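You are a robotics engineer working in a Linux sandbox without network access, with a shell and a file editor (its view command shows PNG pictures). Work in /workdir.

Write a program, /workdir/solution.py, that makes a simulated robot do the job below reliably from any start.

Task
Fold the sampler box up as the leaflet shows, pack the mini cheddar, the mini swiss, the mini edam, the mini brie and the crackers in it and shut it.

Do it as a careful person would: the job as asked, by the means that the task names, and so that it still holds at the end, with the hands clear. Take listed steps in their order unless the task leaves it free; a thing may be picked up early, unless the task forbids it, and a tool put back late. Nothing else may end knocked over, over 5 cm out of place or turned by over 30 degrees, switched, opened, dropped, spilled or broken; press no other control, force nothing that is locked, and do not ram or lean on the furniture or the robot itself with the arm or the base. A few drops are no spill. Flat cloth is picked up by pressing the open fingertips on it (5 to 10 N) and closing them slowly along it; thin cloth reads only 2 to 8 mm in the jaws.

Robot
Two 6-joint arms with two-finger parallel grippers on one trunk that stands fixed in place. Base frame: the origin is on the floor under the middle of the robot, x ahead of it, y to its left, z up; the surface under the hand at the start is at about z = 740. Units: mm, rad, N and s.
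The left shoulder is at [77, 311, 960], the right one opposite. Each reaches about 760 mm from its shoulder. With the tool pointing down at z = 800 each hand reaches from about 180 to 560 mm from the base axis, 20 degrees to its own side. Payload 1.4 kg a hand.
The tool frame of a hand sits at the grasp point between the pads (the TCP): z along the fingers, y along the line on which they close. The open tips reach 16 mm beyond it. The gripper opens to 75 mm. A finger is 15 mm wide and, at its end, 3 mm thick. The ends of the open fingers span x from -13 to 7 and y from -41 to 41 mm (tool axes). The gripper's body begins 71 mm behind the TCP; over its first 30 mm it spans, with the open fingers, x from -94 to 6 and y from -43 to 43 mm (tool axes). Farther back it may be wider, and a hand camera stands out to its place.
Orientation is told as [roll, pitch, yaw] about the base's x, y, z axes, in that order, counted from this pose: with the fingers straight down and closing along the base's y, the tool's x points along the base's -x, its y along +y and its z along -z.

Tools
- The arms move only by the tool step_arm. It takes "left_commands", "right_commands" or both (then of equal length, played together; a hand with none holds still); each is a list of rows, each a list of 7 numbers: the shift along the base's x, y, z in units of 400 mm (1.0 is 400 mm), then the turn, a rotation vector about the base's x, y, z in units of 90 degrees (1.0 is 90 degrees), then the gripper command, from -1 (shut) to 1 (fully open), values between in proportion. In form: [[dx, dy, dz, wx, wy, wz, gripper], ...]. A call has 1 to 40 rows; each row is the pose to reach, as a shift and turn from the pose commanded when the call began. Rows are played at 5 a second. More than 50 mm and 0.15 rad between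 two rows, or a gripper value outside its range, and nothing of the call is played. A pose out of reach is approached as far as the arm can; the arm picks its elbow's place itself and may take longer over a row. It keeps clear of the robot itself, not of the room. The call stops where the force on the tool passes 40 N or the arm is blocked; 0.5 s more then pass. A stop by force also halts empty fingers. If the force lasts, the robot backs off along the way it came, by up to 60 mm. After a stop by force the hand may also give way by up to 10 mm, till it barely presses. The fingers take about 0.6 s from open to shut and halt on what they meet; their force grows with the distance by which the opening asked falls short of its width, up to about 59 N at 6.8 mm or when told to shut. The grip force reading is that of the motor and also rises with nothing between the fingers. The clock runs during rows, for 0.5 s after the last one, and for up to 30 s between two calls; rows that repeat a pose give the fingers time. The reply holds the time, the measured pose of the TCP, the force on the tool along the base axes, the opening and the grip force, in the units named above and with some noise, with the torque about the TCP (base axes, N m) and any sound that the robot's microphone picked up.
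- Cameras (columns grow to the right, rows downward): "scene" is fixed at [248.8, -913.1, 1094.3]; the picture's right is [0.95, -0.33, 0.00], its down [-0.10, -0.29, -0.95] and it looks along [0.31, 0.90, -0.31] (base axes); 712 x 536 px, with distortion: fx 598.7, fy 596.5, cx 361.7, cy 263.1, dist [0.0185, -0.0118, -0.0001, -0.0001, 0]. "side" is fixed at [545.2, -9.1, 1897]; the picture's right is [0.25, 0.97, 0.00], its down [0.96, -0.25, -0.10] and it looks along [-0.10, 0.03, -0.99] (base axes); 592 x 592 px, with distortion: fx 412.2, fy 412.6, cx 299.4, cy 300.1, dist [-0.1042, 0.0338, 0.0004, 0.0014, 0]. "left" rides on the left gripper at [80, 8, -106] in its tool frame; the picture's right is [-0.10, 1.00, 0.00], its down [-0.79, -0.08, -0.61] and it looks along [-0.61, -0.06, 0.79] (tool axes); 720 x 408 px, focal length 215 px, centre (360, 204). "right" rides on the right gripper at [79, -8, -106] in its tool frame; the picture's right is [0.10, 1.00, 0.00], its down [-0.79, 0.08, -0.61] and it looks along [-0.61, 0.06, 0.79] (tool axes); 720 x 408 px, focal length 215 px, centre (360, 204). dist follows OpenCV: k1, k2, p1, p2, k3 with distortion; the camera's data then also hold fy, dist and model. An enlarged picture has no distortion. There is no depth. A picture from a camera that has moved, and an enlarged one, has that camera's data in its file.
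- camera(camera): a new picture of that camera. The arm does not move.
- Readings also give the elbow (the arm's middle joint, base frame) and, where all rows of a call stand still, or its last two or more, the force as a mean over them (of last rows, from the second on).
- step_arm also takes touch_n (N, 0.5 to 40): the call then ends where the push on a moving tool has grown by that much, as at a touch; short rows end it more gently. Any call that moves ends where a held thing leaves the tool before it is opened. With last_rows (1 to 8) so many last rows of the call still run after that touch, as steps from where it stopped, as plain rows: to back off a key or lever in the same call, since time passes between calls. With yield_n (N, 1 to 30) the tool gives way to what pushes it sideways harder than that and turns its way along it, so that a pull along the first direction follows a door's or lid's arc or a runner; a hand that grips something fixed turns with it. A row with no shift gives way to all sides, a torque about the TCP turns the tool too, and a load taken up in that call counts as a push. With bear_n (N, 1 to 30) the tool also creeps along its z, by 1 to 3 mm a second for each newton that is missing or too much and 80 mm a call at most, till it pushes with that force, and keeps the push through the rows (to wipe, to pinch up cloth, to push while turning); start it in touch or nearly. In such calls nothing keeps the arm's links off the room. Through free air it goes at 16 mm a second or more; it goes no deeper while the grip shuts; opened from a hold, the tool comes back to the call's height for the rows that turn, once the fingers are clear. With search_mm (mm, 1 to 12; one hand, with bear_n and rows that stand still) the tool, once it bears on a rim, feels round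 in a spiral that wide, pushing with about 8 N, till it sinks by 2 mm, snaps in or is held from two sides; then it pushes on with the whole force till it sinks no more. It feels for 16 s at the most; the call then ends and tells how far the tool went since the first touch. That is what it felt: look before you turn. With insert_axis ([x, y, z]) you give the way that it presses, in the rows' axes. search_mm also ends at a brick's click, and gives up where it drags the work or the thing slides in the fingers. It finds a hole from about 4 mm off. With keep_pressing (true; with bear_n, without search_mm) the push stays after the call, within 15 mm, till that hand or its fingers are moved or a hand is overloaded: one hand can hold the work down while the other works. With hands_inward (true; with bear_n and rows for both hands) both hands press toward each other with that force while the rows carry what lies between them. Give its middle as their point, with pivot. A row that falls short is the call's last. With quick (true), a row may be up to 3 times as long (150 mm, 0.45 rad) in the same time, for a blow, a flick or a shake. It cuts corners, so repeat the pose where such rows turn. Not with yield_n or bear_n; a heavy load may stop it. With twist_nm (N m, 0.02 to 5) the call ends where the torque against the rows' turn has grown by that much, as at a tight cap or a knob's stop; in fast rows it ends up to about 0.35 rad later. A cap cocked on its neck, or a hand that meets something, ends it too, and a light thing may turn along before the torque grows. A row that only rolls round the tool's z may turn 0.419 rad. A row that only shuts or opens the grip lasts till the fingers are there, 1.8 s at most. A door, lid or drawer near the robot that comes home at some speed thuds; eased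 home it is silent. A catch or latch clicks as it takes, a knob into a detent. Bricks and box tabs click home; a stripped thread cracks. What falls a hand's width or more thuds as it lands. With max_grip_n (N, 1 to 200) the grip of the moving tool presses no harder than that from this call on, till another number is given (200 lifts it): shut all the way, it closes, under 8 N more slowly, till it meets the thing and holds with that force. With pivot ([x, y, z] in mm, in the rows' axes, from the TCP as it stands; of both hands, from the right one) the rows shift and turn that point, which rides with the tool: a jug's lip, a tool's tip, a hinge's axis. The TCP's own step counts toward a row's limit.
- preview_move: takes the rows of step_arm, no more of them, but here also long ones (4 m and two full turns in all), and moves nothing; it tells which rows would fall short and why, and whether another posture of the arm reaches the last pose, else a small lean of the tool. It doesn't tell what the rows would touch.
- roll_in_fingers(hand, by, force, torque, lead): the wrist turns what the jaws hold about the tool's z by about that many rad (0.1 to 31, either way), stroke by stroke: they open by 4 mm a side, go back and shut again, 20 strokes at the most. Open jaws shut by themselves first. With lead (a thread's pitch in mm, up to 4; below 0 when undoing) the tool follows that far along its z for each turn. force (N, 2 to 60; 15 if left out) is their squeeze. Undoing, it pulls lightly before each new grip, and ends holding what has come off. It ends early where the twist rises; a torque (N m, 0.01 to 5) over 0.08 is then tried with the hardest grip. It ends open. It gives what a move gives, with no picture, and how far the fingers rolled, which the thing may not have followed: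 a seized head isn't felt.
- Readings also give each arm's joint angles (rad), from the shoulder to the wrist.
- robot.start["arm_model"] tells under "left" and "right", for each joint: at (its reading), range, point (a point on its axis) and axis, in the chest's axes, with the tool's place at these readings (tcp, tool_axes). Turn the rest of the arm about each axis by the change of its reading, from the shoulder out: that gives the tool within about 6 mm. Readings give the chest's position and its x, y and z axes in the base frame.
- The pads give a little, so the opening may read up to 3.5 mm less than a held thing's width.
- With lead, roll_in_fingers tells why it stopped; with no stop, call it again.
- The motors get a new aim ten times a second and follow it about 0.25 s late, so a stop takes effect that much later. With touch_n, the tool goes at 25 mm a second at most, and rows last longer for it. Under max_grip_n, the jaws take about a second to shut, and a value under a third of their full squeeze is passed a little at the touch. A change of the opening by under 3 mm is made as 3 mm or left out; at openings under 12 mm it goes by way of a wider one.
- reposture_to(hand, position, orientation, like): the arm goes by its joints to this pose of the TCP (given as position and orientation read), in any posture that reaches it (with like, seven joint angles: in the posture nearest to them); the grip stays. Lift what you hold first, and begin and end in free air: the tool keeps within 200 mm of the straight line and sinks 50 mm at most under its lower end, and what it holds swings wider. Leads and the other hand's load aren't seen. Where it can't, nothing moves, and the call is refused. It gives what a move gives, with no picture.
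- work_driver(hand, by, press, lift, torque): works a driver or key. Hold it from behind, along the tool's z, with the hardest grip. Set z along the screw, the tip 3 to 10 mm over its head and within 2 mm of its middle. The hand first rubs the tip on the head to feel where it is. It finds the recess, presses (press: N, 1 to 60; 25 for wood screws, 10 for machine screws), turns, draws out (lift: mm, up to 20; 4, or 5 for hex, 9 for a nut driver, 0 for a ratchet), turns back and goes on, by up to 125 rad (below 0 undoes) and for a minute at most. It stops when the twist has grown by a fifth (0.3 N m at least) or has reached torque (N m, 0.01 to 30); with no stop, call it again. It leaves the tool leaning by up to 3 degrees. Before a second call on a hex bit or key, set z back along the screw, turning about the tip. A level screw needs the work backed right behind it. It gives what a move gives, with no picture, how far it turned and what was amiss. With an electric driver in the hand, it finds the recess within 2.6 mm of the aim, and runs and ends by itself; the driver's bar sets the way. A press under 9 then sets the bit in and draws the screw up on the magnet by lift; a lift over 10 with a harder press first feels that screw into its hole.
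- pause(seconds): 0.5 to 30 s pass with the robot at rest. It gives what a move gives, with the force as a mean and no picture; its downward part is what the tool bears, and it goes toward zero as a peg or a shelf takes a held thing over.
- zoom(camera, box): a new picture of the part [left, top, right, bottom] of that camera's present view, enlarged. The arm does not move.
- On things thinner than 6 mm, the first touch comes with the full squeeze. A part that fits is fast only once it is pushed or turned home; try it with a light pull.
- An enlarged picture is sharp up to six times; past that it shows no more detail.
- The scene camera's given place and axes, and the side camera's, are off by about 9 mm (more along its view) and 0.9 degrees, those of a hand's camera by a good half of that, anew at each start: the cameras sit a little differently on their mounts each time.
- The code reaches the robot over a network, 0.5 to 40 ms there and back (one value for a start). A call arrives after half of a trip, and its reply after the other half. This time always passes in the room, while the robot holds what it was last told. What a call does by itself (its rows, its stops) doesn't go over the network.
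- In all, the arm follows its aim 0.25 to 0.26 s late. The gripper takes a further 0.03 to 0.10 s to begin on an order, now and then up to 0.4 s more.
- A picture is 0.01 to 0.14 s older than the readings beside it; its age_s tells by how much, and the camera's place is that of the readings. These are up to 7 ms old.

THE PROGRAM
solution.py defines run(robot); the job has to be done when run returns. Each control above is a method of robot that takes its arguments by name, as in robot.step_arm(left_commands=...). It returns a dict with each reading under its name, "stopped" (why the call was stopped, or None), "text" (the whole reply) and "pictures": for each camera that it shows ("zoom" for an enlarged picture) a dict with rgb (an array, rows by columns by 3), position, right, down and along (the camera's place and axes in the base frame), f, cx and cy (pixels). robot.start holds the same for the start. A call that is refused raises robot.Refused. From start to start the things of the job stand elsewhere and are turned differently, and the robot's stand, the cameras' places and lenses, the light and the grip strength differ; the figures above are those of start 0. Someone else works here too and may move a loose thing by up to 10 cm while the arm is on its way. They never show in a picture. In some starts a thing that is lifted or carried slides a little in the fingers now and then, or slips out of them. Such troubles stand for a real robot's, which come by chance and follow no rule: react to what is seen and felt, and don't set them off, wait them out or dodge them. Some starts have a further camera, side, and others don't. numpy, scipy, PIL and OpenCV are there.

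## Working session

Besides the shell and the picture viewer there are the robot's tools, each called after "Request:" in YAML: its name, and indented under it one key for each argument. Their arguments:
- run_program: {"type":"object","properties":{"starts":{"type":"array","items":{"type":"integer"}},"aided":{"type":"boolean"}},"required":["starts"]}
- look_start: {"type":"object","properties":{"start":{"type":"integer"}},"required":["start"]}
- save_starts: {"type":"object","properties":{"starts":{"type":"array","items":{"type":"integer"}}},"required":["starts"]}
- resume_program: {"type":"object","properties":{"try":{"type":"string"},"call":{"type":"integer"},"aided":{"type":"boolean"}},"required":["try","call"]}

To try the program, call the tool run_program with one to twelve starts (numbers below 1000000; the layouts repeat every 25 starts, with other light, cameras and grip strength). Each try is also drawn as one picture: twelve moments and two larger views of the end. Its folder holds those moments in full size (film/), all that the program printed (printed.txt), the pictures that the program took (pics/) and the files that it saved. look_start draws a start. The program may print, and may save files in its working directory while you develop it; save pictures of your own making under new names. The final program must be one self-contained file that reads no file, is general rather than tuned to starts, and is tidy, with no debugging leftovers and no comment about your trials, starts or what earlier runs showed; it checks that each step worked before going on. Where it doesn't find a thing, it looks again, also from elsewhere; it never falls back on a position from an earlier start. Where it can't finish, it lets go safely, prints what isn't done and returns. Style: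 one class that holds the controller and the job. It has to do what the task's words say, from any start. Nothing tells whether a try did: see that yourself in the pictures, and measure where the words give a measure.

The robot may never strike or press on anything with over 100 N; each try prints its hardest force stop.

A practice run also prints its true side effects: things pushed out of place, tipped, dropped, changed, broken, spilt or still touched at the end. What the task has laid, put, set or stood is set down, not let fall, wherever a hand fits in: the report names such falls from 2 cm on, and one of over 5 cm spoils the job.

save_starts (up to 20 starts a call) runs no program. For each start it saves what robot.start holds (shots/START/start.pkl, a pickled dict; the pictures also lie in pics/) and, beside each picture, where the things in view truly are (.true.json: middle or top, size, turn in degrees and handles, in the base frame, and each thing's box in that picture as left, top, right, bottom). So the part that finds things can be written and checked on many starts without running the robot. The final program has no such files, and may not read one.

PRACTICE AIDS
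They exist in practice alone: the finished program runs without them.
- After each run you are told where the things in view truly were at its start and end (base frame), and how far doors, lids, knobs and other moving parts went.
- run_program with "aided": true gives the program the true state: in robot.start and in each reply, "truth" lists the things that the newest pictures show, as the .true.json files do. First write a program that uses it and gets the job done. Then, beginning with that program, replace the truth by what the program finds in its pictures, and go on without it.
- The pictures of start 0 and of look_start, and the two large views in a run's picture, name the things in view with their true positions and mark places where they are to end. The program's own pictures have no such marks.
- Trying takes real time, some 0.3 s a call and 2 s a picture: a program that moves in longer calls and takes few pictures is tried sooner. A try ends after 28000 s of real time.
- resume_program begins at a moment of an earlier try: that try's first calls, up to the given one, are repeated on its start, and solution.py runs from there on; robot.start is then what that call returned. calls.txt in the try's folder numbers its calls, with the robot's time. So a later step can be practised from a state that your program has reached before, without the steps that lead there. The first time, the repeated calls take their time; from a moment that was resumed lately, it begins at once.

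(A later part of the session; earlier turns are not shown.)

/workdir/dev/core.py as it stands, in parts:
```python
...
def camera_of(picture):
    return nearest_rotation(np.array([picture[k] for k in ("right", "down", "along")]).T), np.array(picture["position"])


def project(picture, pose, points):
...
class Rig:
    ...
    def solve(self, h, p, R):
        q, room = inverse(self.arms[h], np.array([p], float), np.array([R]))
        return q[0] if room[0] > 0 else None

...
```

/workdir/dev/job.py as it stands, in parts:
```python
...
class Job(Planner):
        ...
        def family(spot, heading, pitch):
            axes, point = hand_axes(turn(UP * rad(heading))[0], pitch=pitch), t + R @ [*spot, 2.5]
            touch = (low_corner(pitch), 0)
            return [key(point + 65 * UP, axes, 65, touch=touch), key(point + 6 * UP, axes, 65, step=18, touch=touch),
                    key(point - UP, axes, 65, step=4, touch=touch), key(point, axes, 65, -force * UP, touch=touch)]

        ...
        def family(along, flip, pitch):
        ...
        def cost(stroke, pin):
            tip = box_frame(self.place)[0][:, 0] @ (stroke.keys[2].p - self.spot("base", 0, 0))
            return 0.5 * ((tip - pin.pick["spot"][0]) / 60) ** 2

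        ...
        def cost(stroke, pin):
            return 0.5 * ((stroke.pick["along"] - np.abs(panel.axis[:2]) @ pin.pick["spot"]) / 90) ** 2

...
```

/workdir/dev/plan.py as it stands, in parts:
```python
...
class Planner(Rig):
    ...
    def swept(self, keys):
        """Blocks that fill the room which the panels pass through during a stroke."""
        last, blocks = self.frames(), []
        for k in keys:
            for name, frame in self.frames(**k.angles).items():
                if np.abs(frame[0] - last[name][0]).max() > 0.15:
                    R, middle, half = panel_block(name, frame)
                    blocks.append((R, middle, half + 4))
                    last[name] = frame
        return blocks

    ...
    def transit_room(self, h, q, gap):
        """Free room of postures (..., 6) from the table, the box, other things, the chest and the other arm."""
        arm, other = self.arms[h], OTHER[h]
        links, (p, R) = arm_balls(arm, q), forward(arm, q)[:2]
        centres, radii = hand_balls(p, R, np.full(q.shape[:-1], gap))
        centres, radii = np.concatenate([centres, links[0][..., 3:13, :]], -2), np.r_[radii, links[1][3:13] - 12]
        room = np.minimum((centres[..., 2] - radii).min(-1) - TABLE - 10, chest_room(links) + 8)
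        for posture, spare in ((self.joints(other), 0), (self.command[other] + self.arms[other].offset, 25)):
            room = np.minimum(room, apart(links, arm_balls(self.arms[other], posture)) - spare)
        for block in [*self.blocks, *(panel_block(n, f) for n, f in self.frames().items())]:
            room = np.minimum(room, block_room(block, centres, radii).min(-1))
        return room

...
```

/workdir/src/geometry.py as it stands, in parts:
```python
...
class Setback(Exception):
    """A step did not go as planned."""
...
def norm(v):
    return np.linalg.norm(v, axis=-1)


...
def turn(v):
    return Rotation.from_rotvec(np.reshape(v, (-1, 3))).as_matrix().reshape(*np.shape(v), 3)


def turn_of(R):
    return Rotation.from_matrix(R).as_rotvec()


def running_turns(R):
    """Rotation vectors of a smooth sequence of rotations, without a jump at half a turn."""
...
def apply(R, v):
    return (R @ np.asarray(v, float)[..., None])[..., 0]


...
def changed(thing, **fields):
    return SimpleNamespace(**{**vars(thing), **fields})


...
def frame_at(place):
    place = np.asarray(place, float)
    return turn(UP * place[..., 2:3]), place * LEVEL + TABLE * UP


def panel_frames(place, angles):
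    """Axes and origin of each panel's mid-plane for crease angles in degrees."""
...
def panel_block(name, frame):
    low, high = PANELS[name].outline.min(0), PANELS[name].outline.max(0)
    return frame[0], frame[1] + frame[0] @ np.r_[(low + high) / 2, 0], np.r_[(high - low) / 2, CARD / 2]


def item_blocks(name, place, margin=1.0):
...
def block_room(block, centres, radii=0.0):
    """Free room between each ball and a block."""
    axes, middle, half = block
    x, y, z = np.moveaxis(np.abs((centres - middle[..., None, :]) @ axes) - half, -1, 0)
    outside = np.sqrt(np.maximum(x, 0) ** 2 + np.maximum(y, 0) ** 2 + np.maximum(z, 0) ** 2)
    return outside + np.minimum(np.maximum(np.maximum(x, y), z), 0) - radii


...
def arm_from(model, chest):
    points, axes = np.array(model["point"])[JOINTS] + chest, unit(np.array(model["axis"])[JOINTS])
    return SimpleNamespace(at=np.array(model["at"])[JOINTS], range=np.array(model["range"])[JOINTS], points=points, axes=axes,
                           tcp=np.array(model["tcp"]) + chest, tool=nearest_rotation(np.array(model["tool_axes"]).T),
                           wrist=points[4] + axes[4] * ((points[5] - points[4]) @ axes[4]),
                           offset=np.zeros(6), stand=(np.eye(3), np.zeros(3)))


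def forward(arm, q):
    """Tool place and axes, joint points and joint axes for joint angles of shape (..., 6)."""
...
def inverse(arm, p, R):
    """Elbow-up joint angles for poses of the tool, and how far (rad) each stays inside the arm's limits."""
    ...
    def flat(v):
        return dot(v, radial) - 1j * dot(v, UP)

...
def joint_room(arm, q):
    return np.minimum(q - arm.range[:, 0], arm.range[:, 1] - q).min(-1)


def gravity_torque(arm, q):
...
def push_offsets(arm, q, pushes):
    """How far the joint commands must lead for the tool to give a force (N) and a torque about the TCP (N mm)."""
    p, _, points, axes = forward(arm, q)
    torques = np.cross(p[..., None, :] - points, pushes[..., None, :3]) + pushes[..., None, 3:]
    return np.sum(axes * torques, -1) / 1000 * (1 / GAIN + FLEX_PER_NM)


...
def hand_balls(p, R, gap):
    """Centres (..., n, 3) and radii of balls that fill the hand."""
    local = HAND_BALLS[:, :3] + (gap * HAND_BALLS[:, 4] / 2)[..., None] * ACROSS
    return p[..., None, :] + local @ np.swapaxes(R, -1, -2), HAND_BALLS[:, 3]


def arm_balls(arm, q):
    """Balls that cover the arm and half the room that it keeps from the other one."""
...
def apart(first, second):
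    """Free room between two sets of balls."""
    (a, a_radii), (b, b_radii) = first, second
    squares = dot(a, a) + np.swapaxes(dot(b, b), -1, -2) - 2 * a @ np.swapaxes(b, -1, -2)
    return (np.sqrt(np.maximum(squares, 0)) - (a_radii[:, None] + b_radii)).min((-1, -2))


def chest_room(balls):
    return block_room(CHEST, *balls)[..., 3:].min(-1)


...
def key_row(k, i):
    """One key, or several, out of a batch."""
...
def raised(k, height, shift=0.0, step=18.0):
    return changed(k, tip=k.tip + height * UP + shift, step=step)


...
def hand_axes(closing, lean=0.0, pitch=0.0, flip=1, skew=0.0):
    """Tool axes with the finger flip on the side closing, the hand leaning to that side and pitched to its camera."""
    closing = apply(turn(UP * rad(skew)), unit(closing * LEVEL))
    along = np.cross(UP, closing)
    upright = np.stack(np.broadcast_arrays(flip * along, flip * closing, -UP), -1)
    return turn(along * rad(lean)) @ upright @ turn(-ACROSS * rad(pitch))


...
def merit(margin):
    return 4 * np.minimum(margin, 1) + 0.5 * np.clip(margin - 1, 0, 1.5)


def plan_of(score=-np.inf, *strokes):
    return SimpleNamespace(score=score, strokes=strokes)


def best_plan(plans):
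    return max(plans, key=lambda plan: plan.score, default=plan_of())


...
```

```bash
cd /workdir/src
cat > rig.py <<'E'
from vision import *


class Rig:
    def __init__(self, robot):
        self.robot, self.reply = robot, robot.start
        chest, models = np.array(robot.start["chest position"]), robot.start["arm_model"]
        self.nominal, self.arms = ({h: arm_from(models[h], chest) for h in HANDS} for _ in range(2))
        self.command = {h: self.read_joints(h) for h in HANDS}
        self.opening = {h: self.gap(h) for h in HANDS}
        self.pushes, self.trim, self.leads = ({h: np.zeros(6) for h in HANDS} for _ in range(3))
        self.bands = dict.fromkeys(HANDS, BAND)
        self.cameras, self.mounts = robot.start["pictures"], {}
        for name, picture in self.cameras.items():
            R, t = camera_of(picture)
            p, tool = self.read_pose(name) if name in HANDS else (np.zeros(3), np.eye(3))
            self.mounts[name] = (tool.T @ R, tool.T @ (t - p))
        self.fixed = [name for name in self.cameras if name not in HANDS]
        self.place, self.angles = None, dict.fromkeys(CREASES, 0.0)
        self.table, self.furniture, self.items = None, [], {}
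        self.carrying = None
        self.tries = {}

    # ---- readings

    def read_pose(self, h):
        return np.array(self.reply[h + "_position"]), Rotation.from_euler("xyz", self.reply[h + "_orientation"]).as_matrix() @ DOWN

    def read_joints(self, h):
        """The read joint angles, refined by the read tool pose."""
        (p, R), q = self.read_pose(h), np.array(self.reply[h + "_joint angles"])[JOINTS]
        here, axes_here, points, axes = forward(self.nominal[h], q)
        J = np.vstack([np.cross(axes, here - points).T, 130 * axes.T])
        return q + np.linalg.solve(J.T @ J + 150 ** 2 * np.eye(6), J.T @ np.r_[p - here, 130 * turn_of(R @ axes_here.T)])

    def joints(self, h):
        """The true joint angles: the read ones with their offsets, flex and play."""
        q = self.read_joints(h)
        lag = self.command[h] - q
        load = GAIN * (lag - np.clip(lag, -1.5 * BAND, 1.5 * BAND))
        return q + self.arms[h].offset + FLEX_PER_NM * (gravity_torque(self.arms[h], q) - load) - PLAY * np.tanh(2 * lag / BAND)

    def pose(self, h):
        return forward(self.arms[h], self.joints(h))[:2]

    def gap(self, h):
        return self.reply[h + "_finger_gap"]

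    def miss(self, h, k):
        p, R = self.pose(h)
        return p + R @ k.offset - k.tip

    def camera_pose(self, name):
        (p, tool), (R, t) = self.pose(name) if name in HANDS else (np.zeros(3), np.eye(3)), self.mounts[name]
        return tool @ R, p + tool @ t

    def look(self, name, points=None, margin=12):
        """A picture and its camera's pose; with points, an enlarged one that frames them."""
        pose = self.camera_pose(name)
        if points is None:
            return self.call("camera", camera=name)["pictures"][name], pose
        size = np.array(self.cameras[name]["rgb"].shape[1::-1], float)
        uv = project(self.cameras[name], pose, np.asarray(points))
        low, high = np.clip(uv.min(0) - margin, 0, size), np.clip(uv.max(0) + margin, 0, size)
        half = size * np.clip(((high - low) / size).max(), 1 / 6, 1) / 2
        centre = np.clip((low + high) / 2, half, size - half)
        return self.call("zoom", camera=name, box=[int(v) for v in np.r_[centre - half, centre + half]])["pictures"]["zoom"], pose

    # ---- control

    def call(self, name, **arguments):
        try:
            reply = getattr(self.robot, name)(**arguments)
        except self.robot.Refused as refusal:
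            raise Setback(str(refusal)) from refusal
        if "left_position" in reply:
            self.reply = reply
        return reply

    def commands_for(self, h, path, pushes=None):
        """Joint commands that lead the true joints along path against friction and give the pushes."""
        arm, here = self.arms[h], self.joints(h)
        weight = gravity_torque(arm, path)
        leads = []
        for q in path:
            moving = np.abs(q - here) > rad(0.08)
            self.leads[h] = np.where(moving, np.sign(q - here), 0.7 * self.leads[h])
            here = np.where(moving, q, here)
            leads.append(self.leads[h])
        commands = (path - arm.offset - FLEX_PER_NM * weight + self.trim[h]
                    + np.array(leads) * (self.bands[h] + BAND_PER_NM * np.abs(weight) + PLAY)
                    + (0 if pushes is None else push_offsets(arm, path, pushes)))
        commands[:-1] += HURRY * np.diff(path, axis=0)
        return np.clip(commands, arm.range[:, 0] + 0.01, arm.range[:, 1] - 0.01)

    def learn(self, h, before, most=7.0, unloaded=False):
        """Take from the last move what the joints need beyond their friction, up to a force of most (N)."""
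        arm, q = self.arms[h], self.read_joints(h)
        band = self.bands[h] + BAND_PER_NM * np.abs(gravity_torque(arm, q))
        stretch = 1 + GAIN * FLEX_PER_NM
        drive = self.command[h] - q - (push_offsets(arm, q, self.pushes[h]) + self.trim[h]) / stretch
        way = np.sign(self.leads[h]) * ((q - before) * self.leads[h] > rad(0.15))
        surplus = np.where(way != 0, drive - way * band, drive - np.clip(drive, -band, band))
        if unloaded:
            self.bands[h] = np.clip(self.bands[h] + 0.15 * way * surplus, 0.5 * BAND, 2 * BAND)
        p, _, points, axes = forward(arm, q)
        limit = most * norm(np.cross(axes, p - points)) / 1000 / GAIN + rad(0.5)
        self.trim[h] = np.clip(self.trim[h] + 0.75 * stretch * surplus, -limit, limit)

    def play(self, plans, hold=0, **options):
        """Play {hand: (joint commands, openings)} in step, with hold more rows at the end."""
        count = max(len(q) for q, _ in plans.values())
        todo = {h: np.c_[q, np.broadcast_to(gaps, len(q))][np.minimum(np.arange(count + hold), len(q) - 1)]
                for h, (q, gaps) in plans.items()}
        for _ in range(30):
            todo, arguments = self.split_rows(todo), {}
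            for h, rows in todo.items():
                (p0, R0), (p, R) = (forward(self.nominal[h], q)[:2] for q in (self.command[h], rows[:40, :6]))
                arguments[h + "_commands"] = np.c_[(p - p0) / 400, running_turns(R @ R0.T) / (np.pi / 2),
                                                   np.clip(rows[:40, 6] / 37.5 - 1, -1, 1)].tolist()
            reply, played = self.call("step_arm", **arguments, **options), len(p)
            stopped = reply["stopped"] or ("fell short" if "short" in reply["text"] else None)
            if stopped:
                played = min(int(re.search(r"row (\d+)|$", stopped).group(1) or played), played) - 1
            for h, rows in todo.items():
                self.command[h], self.opening[h] = rows[max(played - 1, 0), :6], rows[max(played - 1, 0), 6]
                todo[h] = rows[played:]
            if stopped:
                # A stop cancels the lead of both hands. Card that slips from the fingers is no reason to give up.
                wanted, self.command = self.command, {h: self.read_joints(h) for h in HANDS}
                if self.carrying or "left the tool" not in stopped:
                    self.pushes, self.trim = ({h: np.zeros(6) for h in HANDS} for _ in range(2))
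                    raise Setback(stopped)
                for h in set(HANDS) - set(todo):
                    self.play({h: (wanted[h][None], self.opening[h])}, 1)
            if not any(map(len, todo.values())):
                return
        raise Setback("the arm keeps stopping")

    def split_rows(self, todo):
        table = {h: np.vstack([np.r_[self.command[h], self.opening[h]], rows]) for h, rows in todo.items()}
        parts = 1
        for h, rows in table.items():
            p, R = forward(self.arms[h], rows[:, :6])[:2]
            turns = norm(turn_of(R[1:] @ R[:-1].transpose(0, 2, 1)))
            parts = np.maximum(parts, np.ceil(np.maximum(norm(np.diff(p, axis=0)) / 45, turns / 0.14)))
        times = np.concatenate([i + np.arange(1, n + 1) / n for i, n in enumerate(parts)])
        return {h: np.array([np.interp(times, np.arange(len(rows)), c) for c in rows.T]).T for h, rows in table.items()}

    def joint_line(self, h, start, goal):
        p, R = forward(self.arms[h], np.linspace(start, goal, 9))[:2]
        span = max(norm(np.diff(p, axis=0)).max() / 32, norm(turn_of(R[1:] @ R[:-1].transpose(0, 2, 1))).max() / 0.125)
        return np.linspace(start, goal, int(8 * span) + 2)[1:]

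    def path_for(self, h, keys):
        """Joint angles, pushes and openings that lead from the present pose through the keys."""
        (p, R), gap, push = self.pose(h), self.opening[h], self.pushes[h]
        rows = []
        for k in keys:
            start, spin = p + R @ k.offset, turn_of(k.R @ R.T)
            count = int(max(1, norm(k.tip - start) / k.step, norm(spin) / 0.1, norm((k.push - push)[:3]) / 7) + 0.7)
            for u in np.arange(1, count + 1) / count:
                axes = turn(spin * u) @ R
                rows.append((start + (k.tip - start) * u - axes @ k.offset, axes, gap + (k.opening - gap) * u, push + (k.push - push) * u))
            p, R, gap, push = k.tip - k.R @ k.offset, k.R, k.opening, k.push
        p, R, gaps, pushes = map(np.array, zip(*rows))
        return inverse(self.arms[h], p, R)[0], pushes, gaps

    def follow(self, strokes, hold=0, every=0, unloaded=False, most=7.0, patience=0, **options):
        """Lead hands through their keys; with every, correct the lead after each so many rows and wait for a late hand."""
        paths = {h: self.path_for(h, keys) for h, keys in strokes.items()}
        count = max(len(path[0]) for path in paths.values())
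        for rows in np.array_split(np.arange(count), -(-count // every) if every else 1):
            for _ in range(1 + patience):
                plans, aims, before = {}, {}, {h: self.read_joints(h) for h in paths}
                for h, path in paths.items():
                    q, pushes, gaps = (part[np.minimum(rows, len(part) - 1)] for part in path)
                    plans[h], self.pushes[h] = (self.commands_for(h, q, pushes), gaps), pushes[-1]
                    aims[h] = forward(self.arms[h], q[-1])[0]
                self.play(plans, hold * (rows[-1] == count - 1), **options)
                for h in paths if every else ():
                    self.learn(h, before[h], most, unloaded)
                late = max(norm(self.pose(h)[0] - aims[h]) for h in paths)
                if late < 4.5:
                    break
                rows = rows[-1:]
            if patience and late > 18:
                raise Setback("the hand is held off its way")

    def settle(self, h, k, tolerance=1.0, tries=4, unloaded=True, most=7.0):
        """Take out what friction has left of the way to a key."""
        for _ in range(tries):
            if norm(self.miss(h, k)) < tolerance:
                break
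            self.follow({h: [k]}, 1, 8, unloaded, most)
E
cat > planner.py <<'E'
from rig import *


class Planner(Rig):
    # ---- planning

    def frames(self, **angles):
        return panel_frames(self.place, {**self.angles, **angles})

    def spot(self, name, x, y, z=0.0, **angles):
        R, t = self.frames(**angles)[name]
        return t + apply(R, vec(x, y, z))

    def outward(self, name):
        """The way out from a panel's crease when it lies flat."""
        return frame_at(self.place)[0] @ PANELS[name].out

    def obstacles(self, but=None, margin=1.0):
        return self.furniture + [block for name, place in self.items.items() if name not in (but, self.carrying)
                                 for block in item_blocks(name, place, margin)]

    def options(self, h, family, choices, touched=(), pressed=(), blocks=None, keep=40):
        """The best strokes of a family, over all combinations of its choices ({name: {value: cost}}).

        The fingertips may meet the touched panels, and the whole hand the pressed ones. A margin of 1 is enough."""
        index = np.indices([len(values) for values in choices.values()]).reshape(len(choices), -1)
        if not index.size:
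            return []
        picks = {name: np.reshape(list(values), (len(values), -1))[i].astype(float) for (name, values), i in zip(choices.items(), index)}
        costs = sum(np.array(list(values.values()))[i] for values, i in zip(choices.values(), index))
        keys, arm = family(**picks), self.arms[h]

        def gathered(name, *shape):
            return np.stack([np.broadcast_to(getattr(k, name), (len(costs), *shape)) for k in keys], 1)

        R, gap = gathered("R", 3, 3), gathered("gap", 1)
        p = gathered("tip", 3) - apply(R, gathered("offset", 3))
        q, room = inverse(arm, p, R)
        sent = q + push_offsets(arm, q, gathered("push", 6))
        smooth = np.abs(np.diff(q, axis=1)).max((1, 2)) < 1
        margin = np.where(smooth, np.minimum(room, joint_room(arm, sent) + 0.05).min(1) / 0.12, -1)
        live = np.flatnonzero(margin > 0)
        live = live[np.argsort(costs[live] - merit(margin[live]))][:6 * keep]
        if not len(live):
            return []
        room = chest_room(arm_balls(arm, sent[live])).min(1) * 4 / 22
        blocks = self.obstacles() if blocks is None else blocks
        for i, k in enumerate(keys):
            centres, radii = hand_balls(p[live, i], R[live, i], gap[live, i])
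            room = np.minimum(room, (centres[..., 2] - radii - TABLE)[:, ~IS_TIP].min(1))
            low, high = centres.min(0) - radii[:, None] - 10, centres.max(0) + radii[:, None] + 10
            panels = [(panel_block(name, frame), name in touched)
                      for name, frame in self.frames(**key_row(k, live).angles).items() if name not in pressed]
            for block, touch in panels + [(block, False) for block in blocks]:
                middle, size = np.atleast_2d(block[1]), np.abs(block[0]) @ block[2]
                near = ((low < (middle + size).max(0)) & (high > (middle - size).min(0))).all(1) & ~(IS_TIP & touch)
                if near.any():
                    room = np.minimum(room, block_room(block, centres[:, near], radii[near]).min(1) + 7 * touch)
        margin[live] = np.minimum(margin[live], room / 4)
        return [SimpleNamespace(hand=h, keys=[key_row(k, i) for k in keys], q=q[i], sent=sent[i], margin=margin[i], cost=costs[i],
                                pick={name: values[i].squeeze()[()] for name, values in picks.items()})
                for i in live[np.argsort(costs[live] - merit(margin[live]))][:keep] if margin[i] > 0]

    def swept(self, keys):
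        """Blocks that fill the room which the panels pass through during a stroke."""
        last, blocks = self.frames(), []
        for k in keys:
            for name, frame in self.frames(**k.angles).items():
                if np.abs(frame[0] - last[name][0]).max() > 0.15:
                    R, middle, half = panel_block(name, frame)
                    blocks.append((R, middle, half + 4))
                    last[name] = frame
        return blocks

    def best_pair(self, movers, holders, cost=None, during=slice(None)):
        """The stroke and the other hand's hold that go best together."""
        best = plan_of()
        if not movers or not holders:
            return best
        held = [arm_balls(self.arms[holders[0].hand], np.array([getattr(o, name)[-1] for o in holders])) for name in ("q", "sent")]
        for mover in movers:
            margin = np.minimum(mover.margin, [o.margin for o in holders])
            costs = mover.cost + np.array([o.cost + (cost(mover, o) if cost else 0) for o in holders])
            live = np.flatnonzero(merit(margin) - costs > best.score)
            if len(live):
                for q, (centres, radii), spare in zip((mover.q[during], mover.sent[during]), held, (0, 25)):
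                    some = q[np.linspace(0, len(q) - 1, 5).astype(int)]
                    room = apart(arm_balls(self.arms[mover.hand], some), (centres[live, None], radii)).min(1)
                    margin[live] = np.minimum(margin[live], (room - spare) / 22)
                score = (merit(margin) - costs)[live]
                best = best_plan([best, plan_of(score.max(), mover, holders[live[score.argmax()]])])
        return best

    def transit_room(self, h, q, gap):
        """Free room of postures (..., 6) from the table, the box, other things, the chest and the other arm."""
        arm, other = self.arms[h], OTHER[h]
        links, (p, R) = arm_balls(arm, q), forward(arm, q)[:2]
        centres, radii = hand_balls(p, R, gap)
        centres, radii = np.concatenate([centres, links[0][..., 3:13, :]], -2), np.r_[radii, links[1][3:13] - 12]
        if self.carrying:
            centres, radii = np.concatenate([centres, (p + 5 * R[..., 2])[..., None, :]], -2), np.r_[radii, 38]
        room = np.minimum((centres[..., 2] - radii).min(-1) - TABLE - 10, chest_room(links) + 8)
        for posture, spare in ((self.joints(other), 0), (self.command[other] + self.arms[other].offset, 25)):
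            room = np.minimum(room, apart(links, arm_balls(self.arms[other], posture)) - spare)
        for block in self.obstacles() + [panel_block(name, frame) for name, frame in self.frames().items()]:
            low = (centres[..., 2] - radii).min(-1) < block[1][2] + np.abs(block[0][2]) @ block[2] + 25
            room[low] = np.minimum(room[low], block_room(block, centres[low], radii).min(-1))
        return room

    def way_to(self, h, goal, gap):
        """Joint angles that lead to a posture through free air, round about where the straight way is too tight."""
        start, limits = self.joints(h), self.arms[h].range
        rng, u = np.random.default_rng(0), np.linspace(0, 1, 12)[:, None]
        ends = self.transit_room(h, np.array([start, goal]), gap)
        need = np.minimum(25, np.minimum(ends[0] - 3 + np.linspace(0, 120, 24), ends[1] - 3 + np.linspace(120, 0, 24)))
        best = (-np.inf, None)
        for scatter in (0, 0.15, 0.3, 0.5, 0.8):
            count = 40 if scatter else 1
            drift = rng.normal(0, scatter, (count, 6)) + scatter * np.array([0, -0.8, 0.5, 0, 0, 0])
            vias = np.clip(start + rng.uniform(0.2, 0.8, (count, 1)) * (goal - start) + drift, limits[:, 0] + 0.1, limits[:, 1] - 0.1)
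            ways = np.concatenate([start + u * (vias[:, None] - start), vias[:, None] + u * (goal - vias[:, None])], 1)
            score = np.minimum((self.transit_room(h, ways, gap) - need).min(1), 0) - norm(drift)
            best = max(best, (score.max(), vias[score.argmax()]), key=lambda b: b[0])
            if best[0] > -2.5:
                break
        self.tightest = best[0]
        return np.vstack([self.joint_line(h, start, best[1]), self.joint_line(h, best[1], goal)])

    def travel(self, h, goal, gap=None, hold=0):
        gap = self.opening[h] if gap is None else gap
        path = self.way_to(h, goal, max(gap, self.opening[h]))
        self.pushes[h], self.trim[h] = np.zeros(6), np.zeros(6)
        self.play({h: (self.commands_for(h, path), gap)}, hold)
        if hold:
            self.learn(h, self.read_joints(h) - (goal - path[-min(len(path), 4)]), unloaded=True)

    def parked(self, h):
        """A posture beside the work, from which the hand's camera sees it."""
        side = np.sign(self.arms[h].points[0][1])
        return inverse(self.arms[h], vec(270, 430 * side, TABLE + 250), hand_axes(ACROSS, skew=-55 * side))[0]

    def stand_by(self, *hands):
        for h in hands or HANDS:
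            if np.abs(self.joints(h) - self.parked(h)).max() > 0.08:
                self.travel(h, self.parked(h), hold=1)

    def withdraw(self, h, *shifts, gap=None):
        """Take the push off a hand and move it straight by the shifts."""
        p, R = self.pose(h)
        self.trim[h] = np.zeros(6)
        here = key(p + R[:, 2] * TIP, R, self.opening[h], step=14)
        opened = changed(here, opening=here.gap if gap is None else gap)
        self.follow({h: [here]}, 1)
        self.follow({h: [opened] * (1 if gap is None else 3) + [raised(opened, 0, shift) for shift in np.cumsum(shifts, 0)]})
E
```

```text
(no output)
```

```bash
cd /workdir; python - <<'E'
import pickle,glob,sys
sys.path.insert(0,'dev')
s=pickle.load(open('runs/074_start22/state1495.pkl','rb'))
print(s['reply']['text'][:1500]); print(list(s['reply']))
import numpy as np
for k in range(0,25,2):
    st=pickle.load(open(f'shots/{k}/start.pkl','rb')); print(k,[ (n,np.round(p['position']).tolist(),p['rgb'].shape[1],round(p['f'])) for n,p in st['pictures'].items() if n in('scene','side')])
E
grep -h -i "short" runs/*/printed.txt | cut -c1-260 | sort | uniq | head -8; grep -h STOP runs/*/printed.txt | sed 's/[0-9.]\+/N/g' | sort | uniq -c | sort -rn | head
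```

```text
time_s: 1252.3
left_position: [263.9, 471.9, 981.8]
left_orientation: [0.021, 0.036, 0.735]
left_contact_force: [1.6, 1.4, 1.0]
left_torque: [-0.02, -0.07, 0.05]
left_finger_gap: 47.9
left_finger_force: 0.1
left_joint angles: [-0.695, 0.18, 0.0, 1.628, 1.37, 1.59, 0.04]
left_elbow: [111.9, 343.0, 1220.2]
right_position: [271.8, -468.6, 985.3]
right_orientation: [0.014, -0.019, -0.684]
right_contact_force: [1.6, -0.8, -0.5]
right_torque: [0.06, 0.03, -0.04]
right_finger_gap: 53.0
right_finger_force: 0.0
right_joint angles: [-0.681, 0.143, 0.0, 1.648, 1.332, 1.557, 0.003]
right_elbow: [104.9, -335.9, 1221.1]
left joints allow a turn about the tool's z of: [2.094, -2.094]
chest position: [-0.1, 0.1, 960.0]
chest axes: [[1.0, 0.0, 0.0], [0.0, 1.0, 0.0], [0.0, 0.0, 1.0]]
stops so far: 1
['stopped', 'text', 'time_s', 'left_position', 'left_orientation', 'left_contact_force', 'left_torque', 'left_finger_gap', 'left_finger_force', 'left_joint angles', 'left_elbow', 'right_position', 'right_orientation', 'right_contact_force', 'right_torque', 'right_finger_gap', 'right_finger_force', 'right_joint angles', 'right_elbow', "left joints allow a turn about the tool's z of", 'chest position', 'chest axes', 'stops so far', 'truth', 'pictures']
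0 [('scene', [249.0, -913.0, 1094.0], 712, 599), ('side', [545.0, -9.0, 1897.0], 592, 412)]
2 [('scene', [121.0, 992.0, 1166.0], 712, 663), ('side', [242.0, 255.0, 1852.0], 592, 450)]
4 [('scene', [201.0, 880.0, 1182.0], 712, 608), ('side', [222.0, -176.0, 1904.0], 592, 370)]
6 [('scene', [-29.0, 921.0, 1159.0], 712, 727), ('side', [209.0, 271.0, 1895.0], 592, 500)]
8 [('scene', [71.0, 875.0, 1141.0], 712, 710), ('side', [192.0, 15.0, 1851.0], 592, 451)]
10 [('scene', [35.0, 875.0, 1273.0], 712, 593), ('side', [101.0, 15.0, 1857.0], 592, 497)]
12 [('scene', [-21.0, 1009.0, 1204.0], 712, 707), ('side', [105.0, 119.0, 1878.0], 592, 430)]
14 [('scene', [11.0, 880.0, 1087.0], 712, 727), ('side', [250.0, 108.0, 1917.0], 592, 445)]
16 [('scene', [29.0, -1222.0, 1125.0], 712, 727), ('side', [348.0, -17.0, 1881.0], 592, 488)]
18 [('scene', [-182.0, 756.0, 1294.0], 712, 727), ('side', [172.0, 134.0, 1876.0], 592, 434)]
20 [('scene', [5.0, 1608.0, 1541.0], 712, 727), ('side', [185.0, 152.0, 1821.0], 592, 492)]
22 [('scene', [42.0, 758.0, 1191.0], 712, 721), ('side', [188.0, 254.0, 2190.0], 592, 559)]
24 [('scene', [10.0, 823.0, 1108.0], 712, 727), ('side', [-18.0, 106.0, 2190.0], 592, 702)]
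0.07 {'stopped': None, 'text': 'left hand would fall short: row 1 (row 1: the arm would meet the other arm; short by 73.0 mm and 0.0 rad; no clear posture reaches the last pose from here; it does with the tool turned by [-0.14, -0.489, -0.087] rad about the ba
0.08 {'stopped': None, 'text': "left hand would fall short: row 1 (row 1: the arm would meet the robot's body; short by 66.0 mm and 0.0 rad; another posture of the arm reaches the last pose)", 'left hand would fall short': "row 1 (row 1: the arm would meet the
0.08 {'stopped': None, 'text': 'left hand would fall short: row 1 (row 1: the arm would meet the other arm; short by 76.0 mm and 0.0 rad; no clear posture reaches the last pose from here; it does with the tool turned by [-0.14, -0.489, -0.087] rad about the ba
0.11 {'stopped': None, 'text': 'left hand would fall short: row 1 (row 1: the arm would meet the other arm; short by 309.0 mm and 0.0 rad; no clear posture reaches the last pose from here)', 'left hand would fall short': 'row 1 (row 1: the arm would meet the o
PREVIEW left hand would fall short: row 1, 2, 3, 4, 5, 6, 7, 8, 9, 10 (row 1: the arm would meet the other arm; short by 19.0 mm and 0.052 rad; no clear posture reaches the last pose from here; it does with t
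PREVIEW left hand would fall short: row 1, 2, 3, 4, 5, 6, 7, 8, 9, 10, 11, 12 (row 1: joint 6 at its end (1 is at the shoulder); short by 135.0 mm and 1.152 rad; no clear posture reaches the last pose from he
PREVIEW left hand would fall short: row 11, 12 (row 11: the arm would meet the other arm; short by 19.0 mm and 0.07 rad; no clear posture reaches the last pose from here; it does with the tool turned by [-0.1
PREVIEW left hand would fall short: row 12 (row 12: joint 6 at its end (1 is at the shoulder); short by 16.0 mm and 1.815 rad; another posture of the arm reaches the last pose)
      3    STOP N stopped in row N (right hand): the force on the tool passed its limit at N N (the readin
      2 STOP stopped in row N (left hand): the force on the tool changed by as much as was asked; the commanded pose now lies on the row's line, as far along as the tool got
      2    STOP N stopped in row N (left hand): the held thing left the tool; the commanded pose is now the 
      1 STOP stopped in row N (right hand): the force on the tool changed by as much as was asked; the commanded pose now lies on the row's line, as far along as the tool got
      1    STOP N time_s: N
      1    STOP N stopped in row N (right hand): the arm was blocked (hand on something outside); the comman
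      1    STOP N stopped in row N (right hand): the arm was blocked (hand on something outside); the comma
      1    STOP N stopped in row N (left hand): the held thing left the tool; the comman
      1    STOP N stopped in row N (left hand): the arm was blocked; the commanded pose is now the measured 
```

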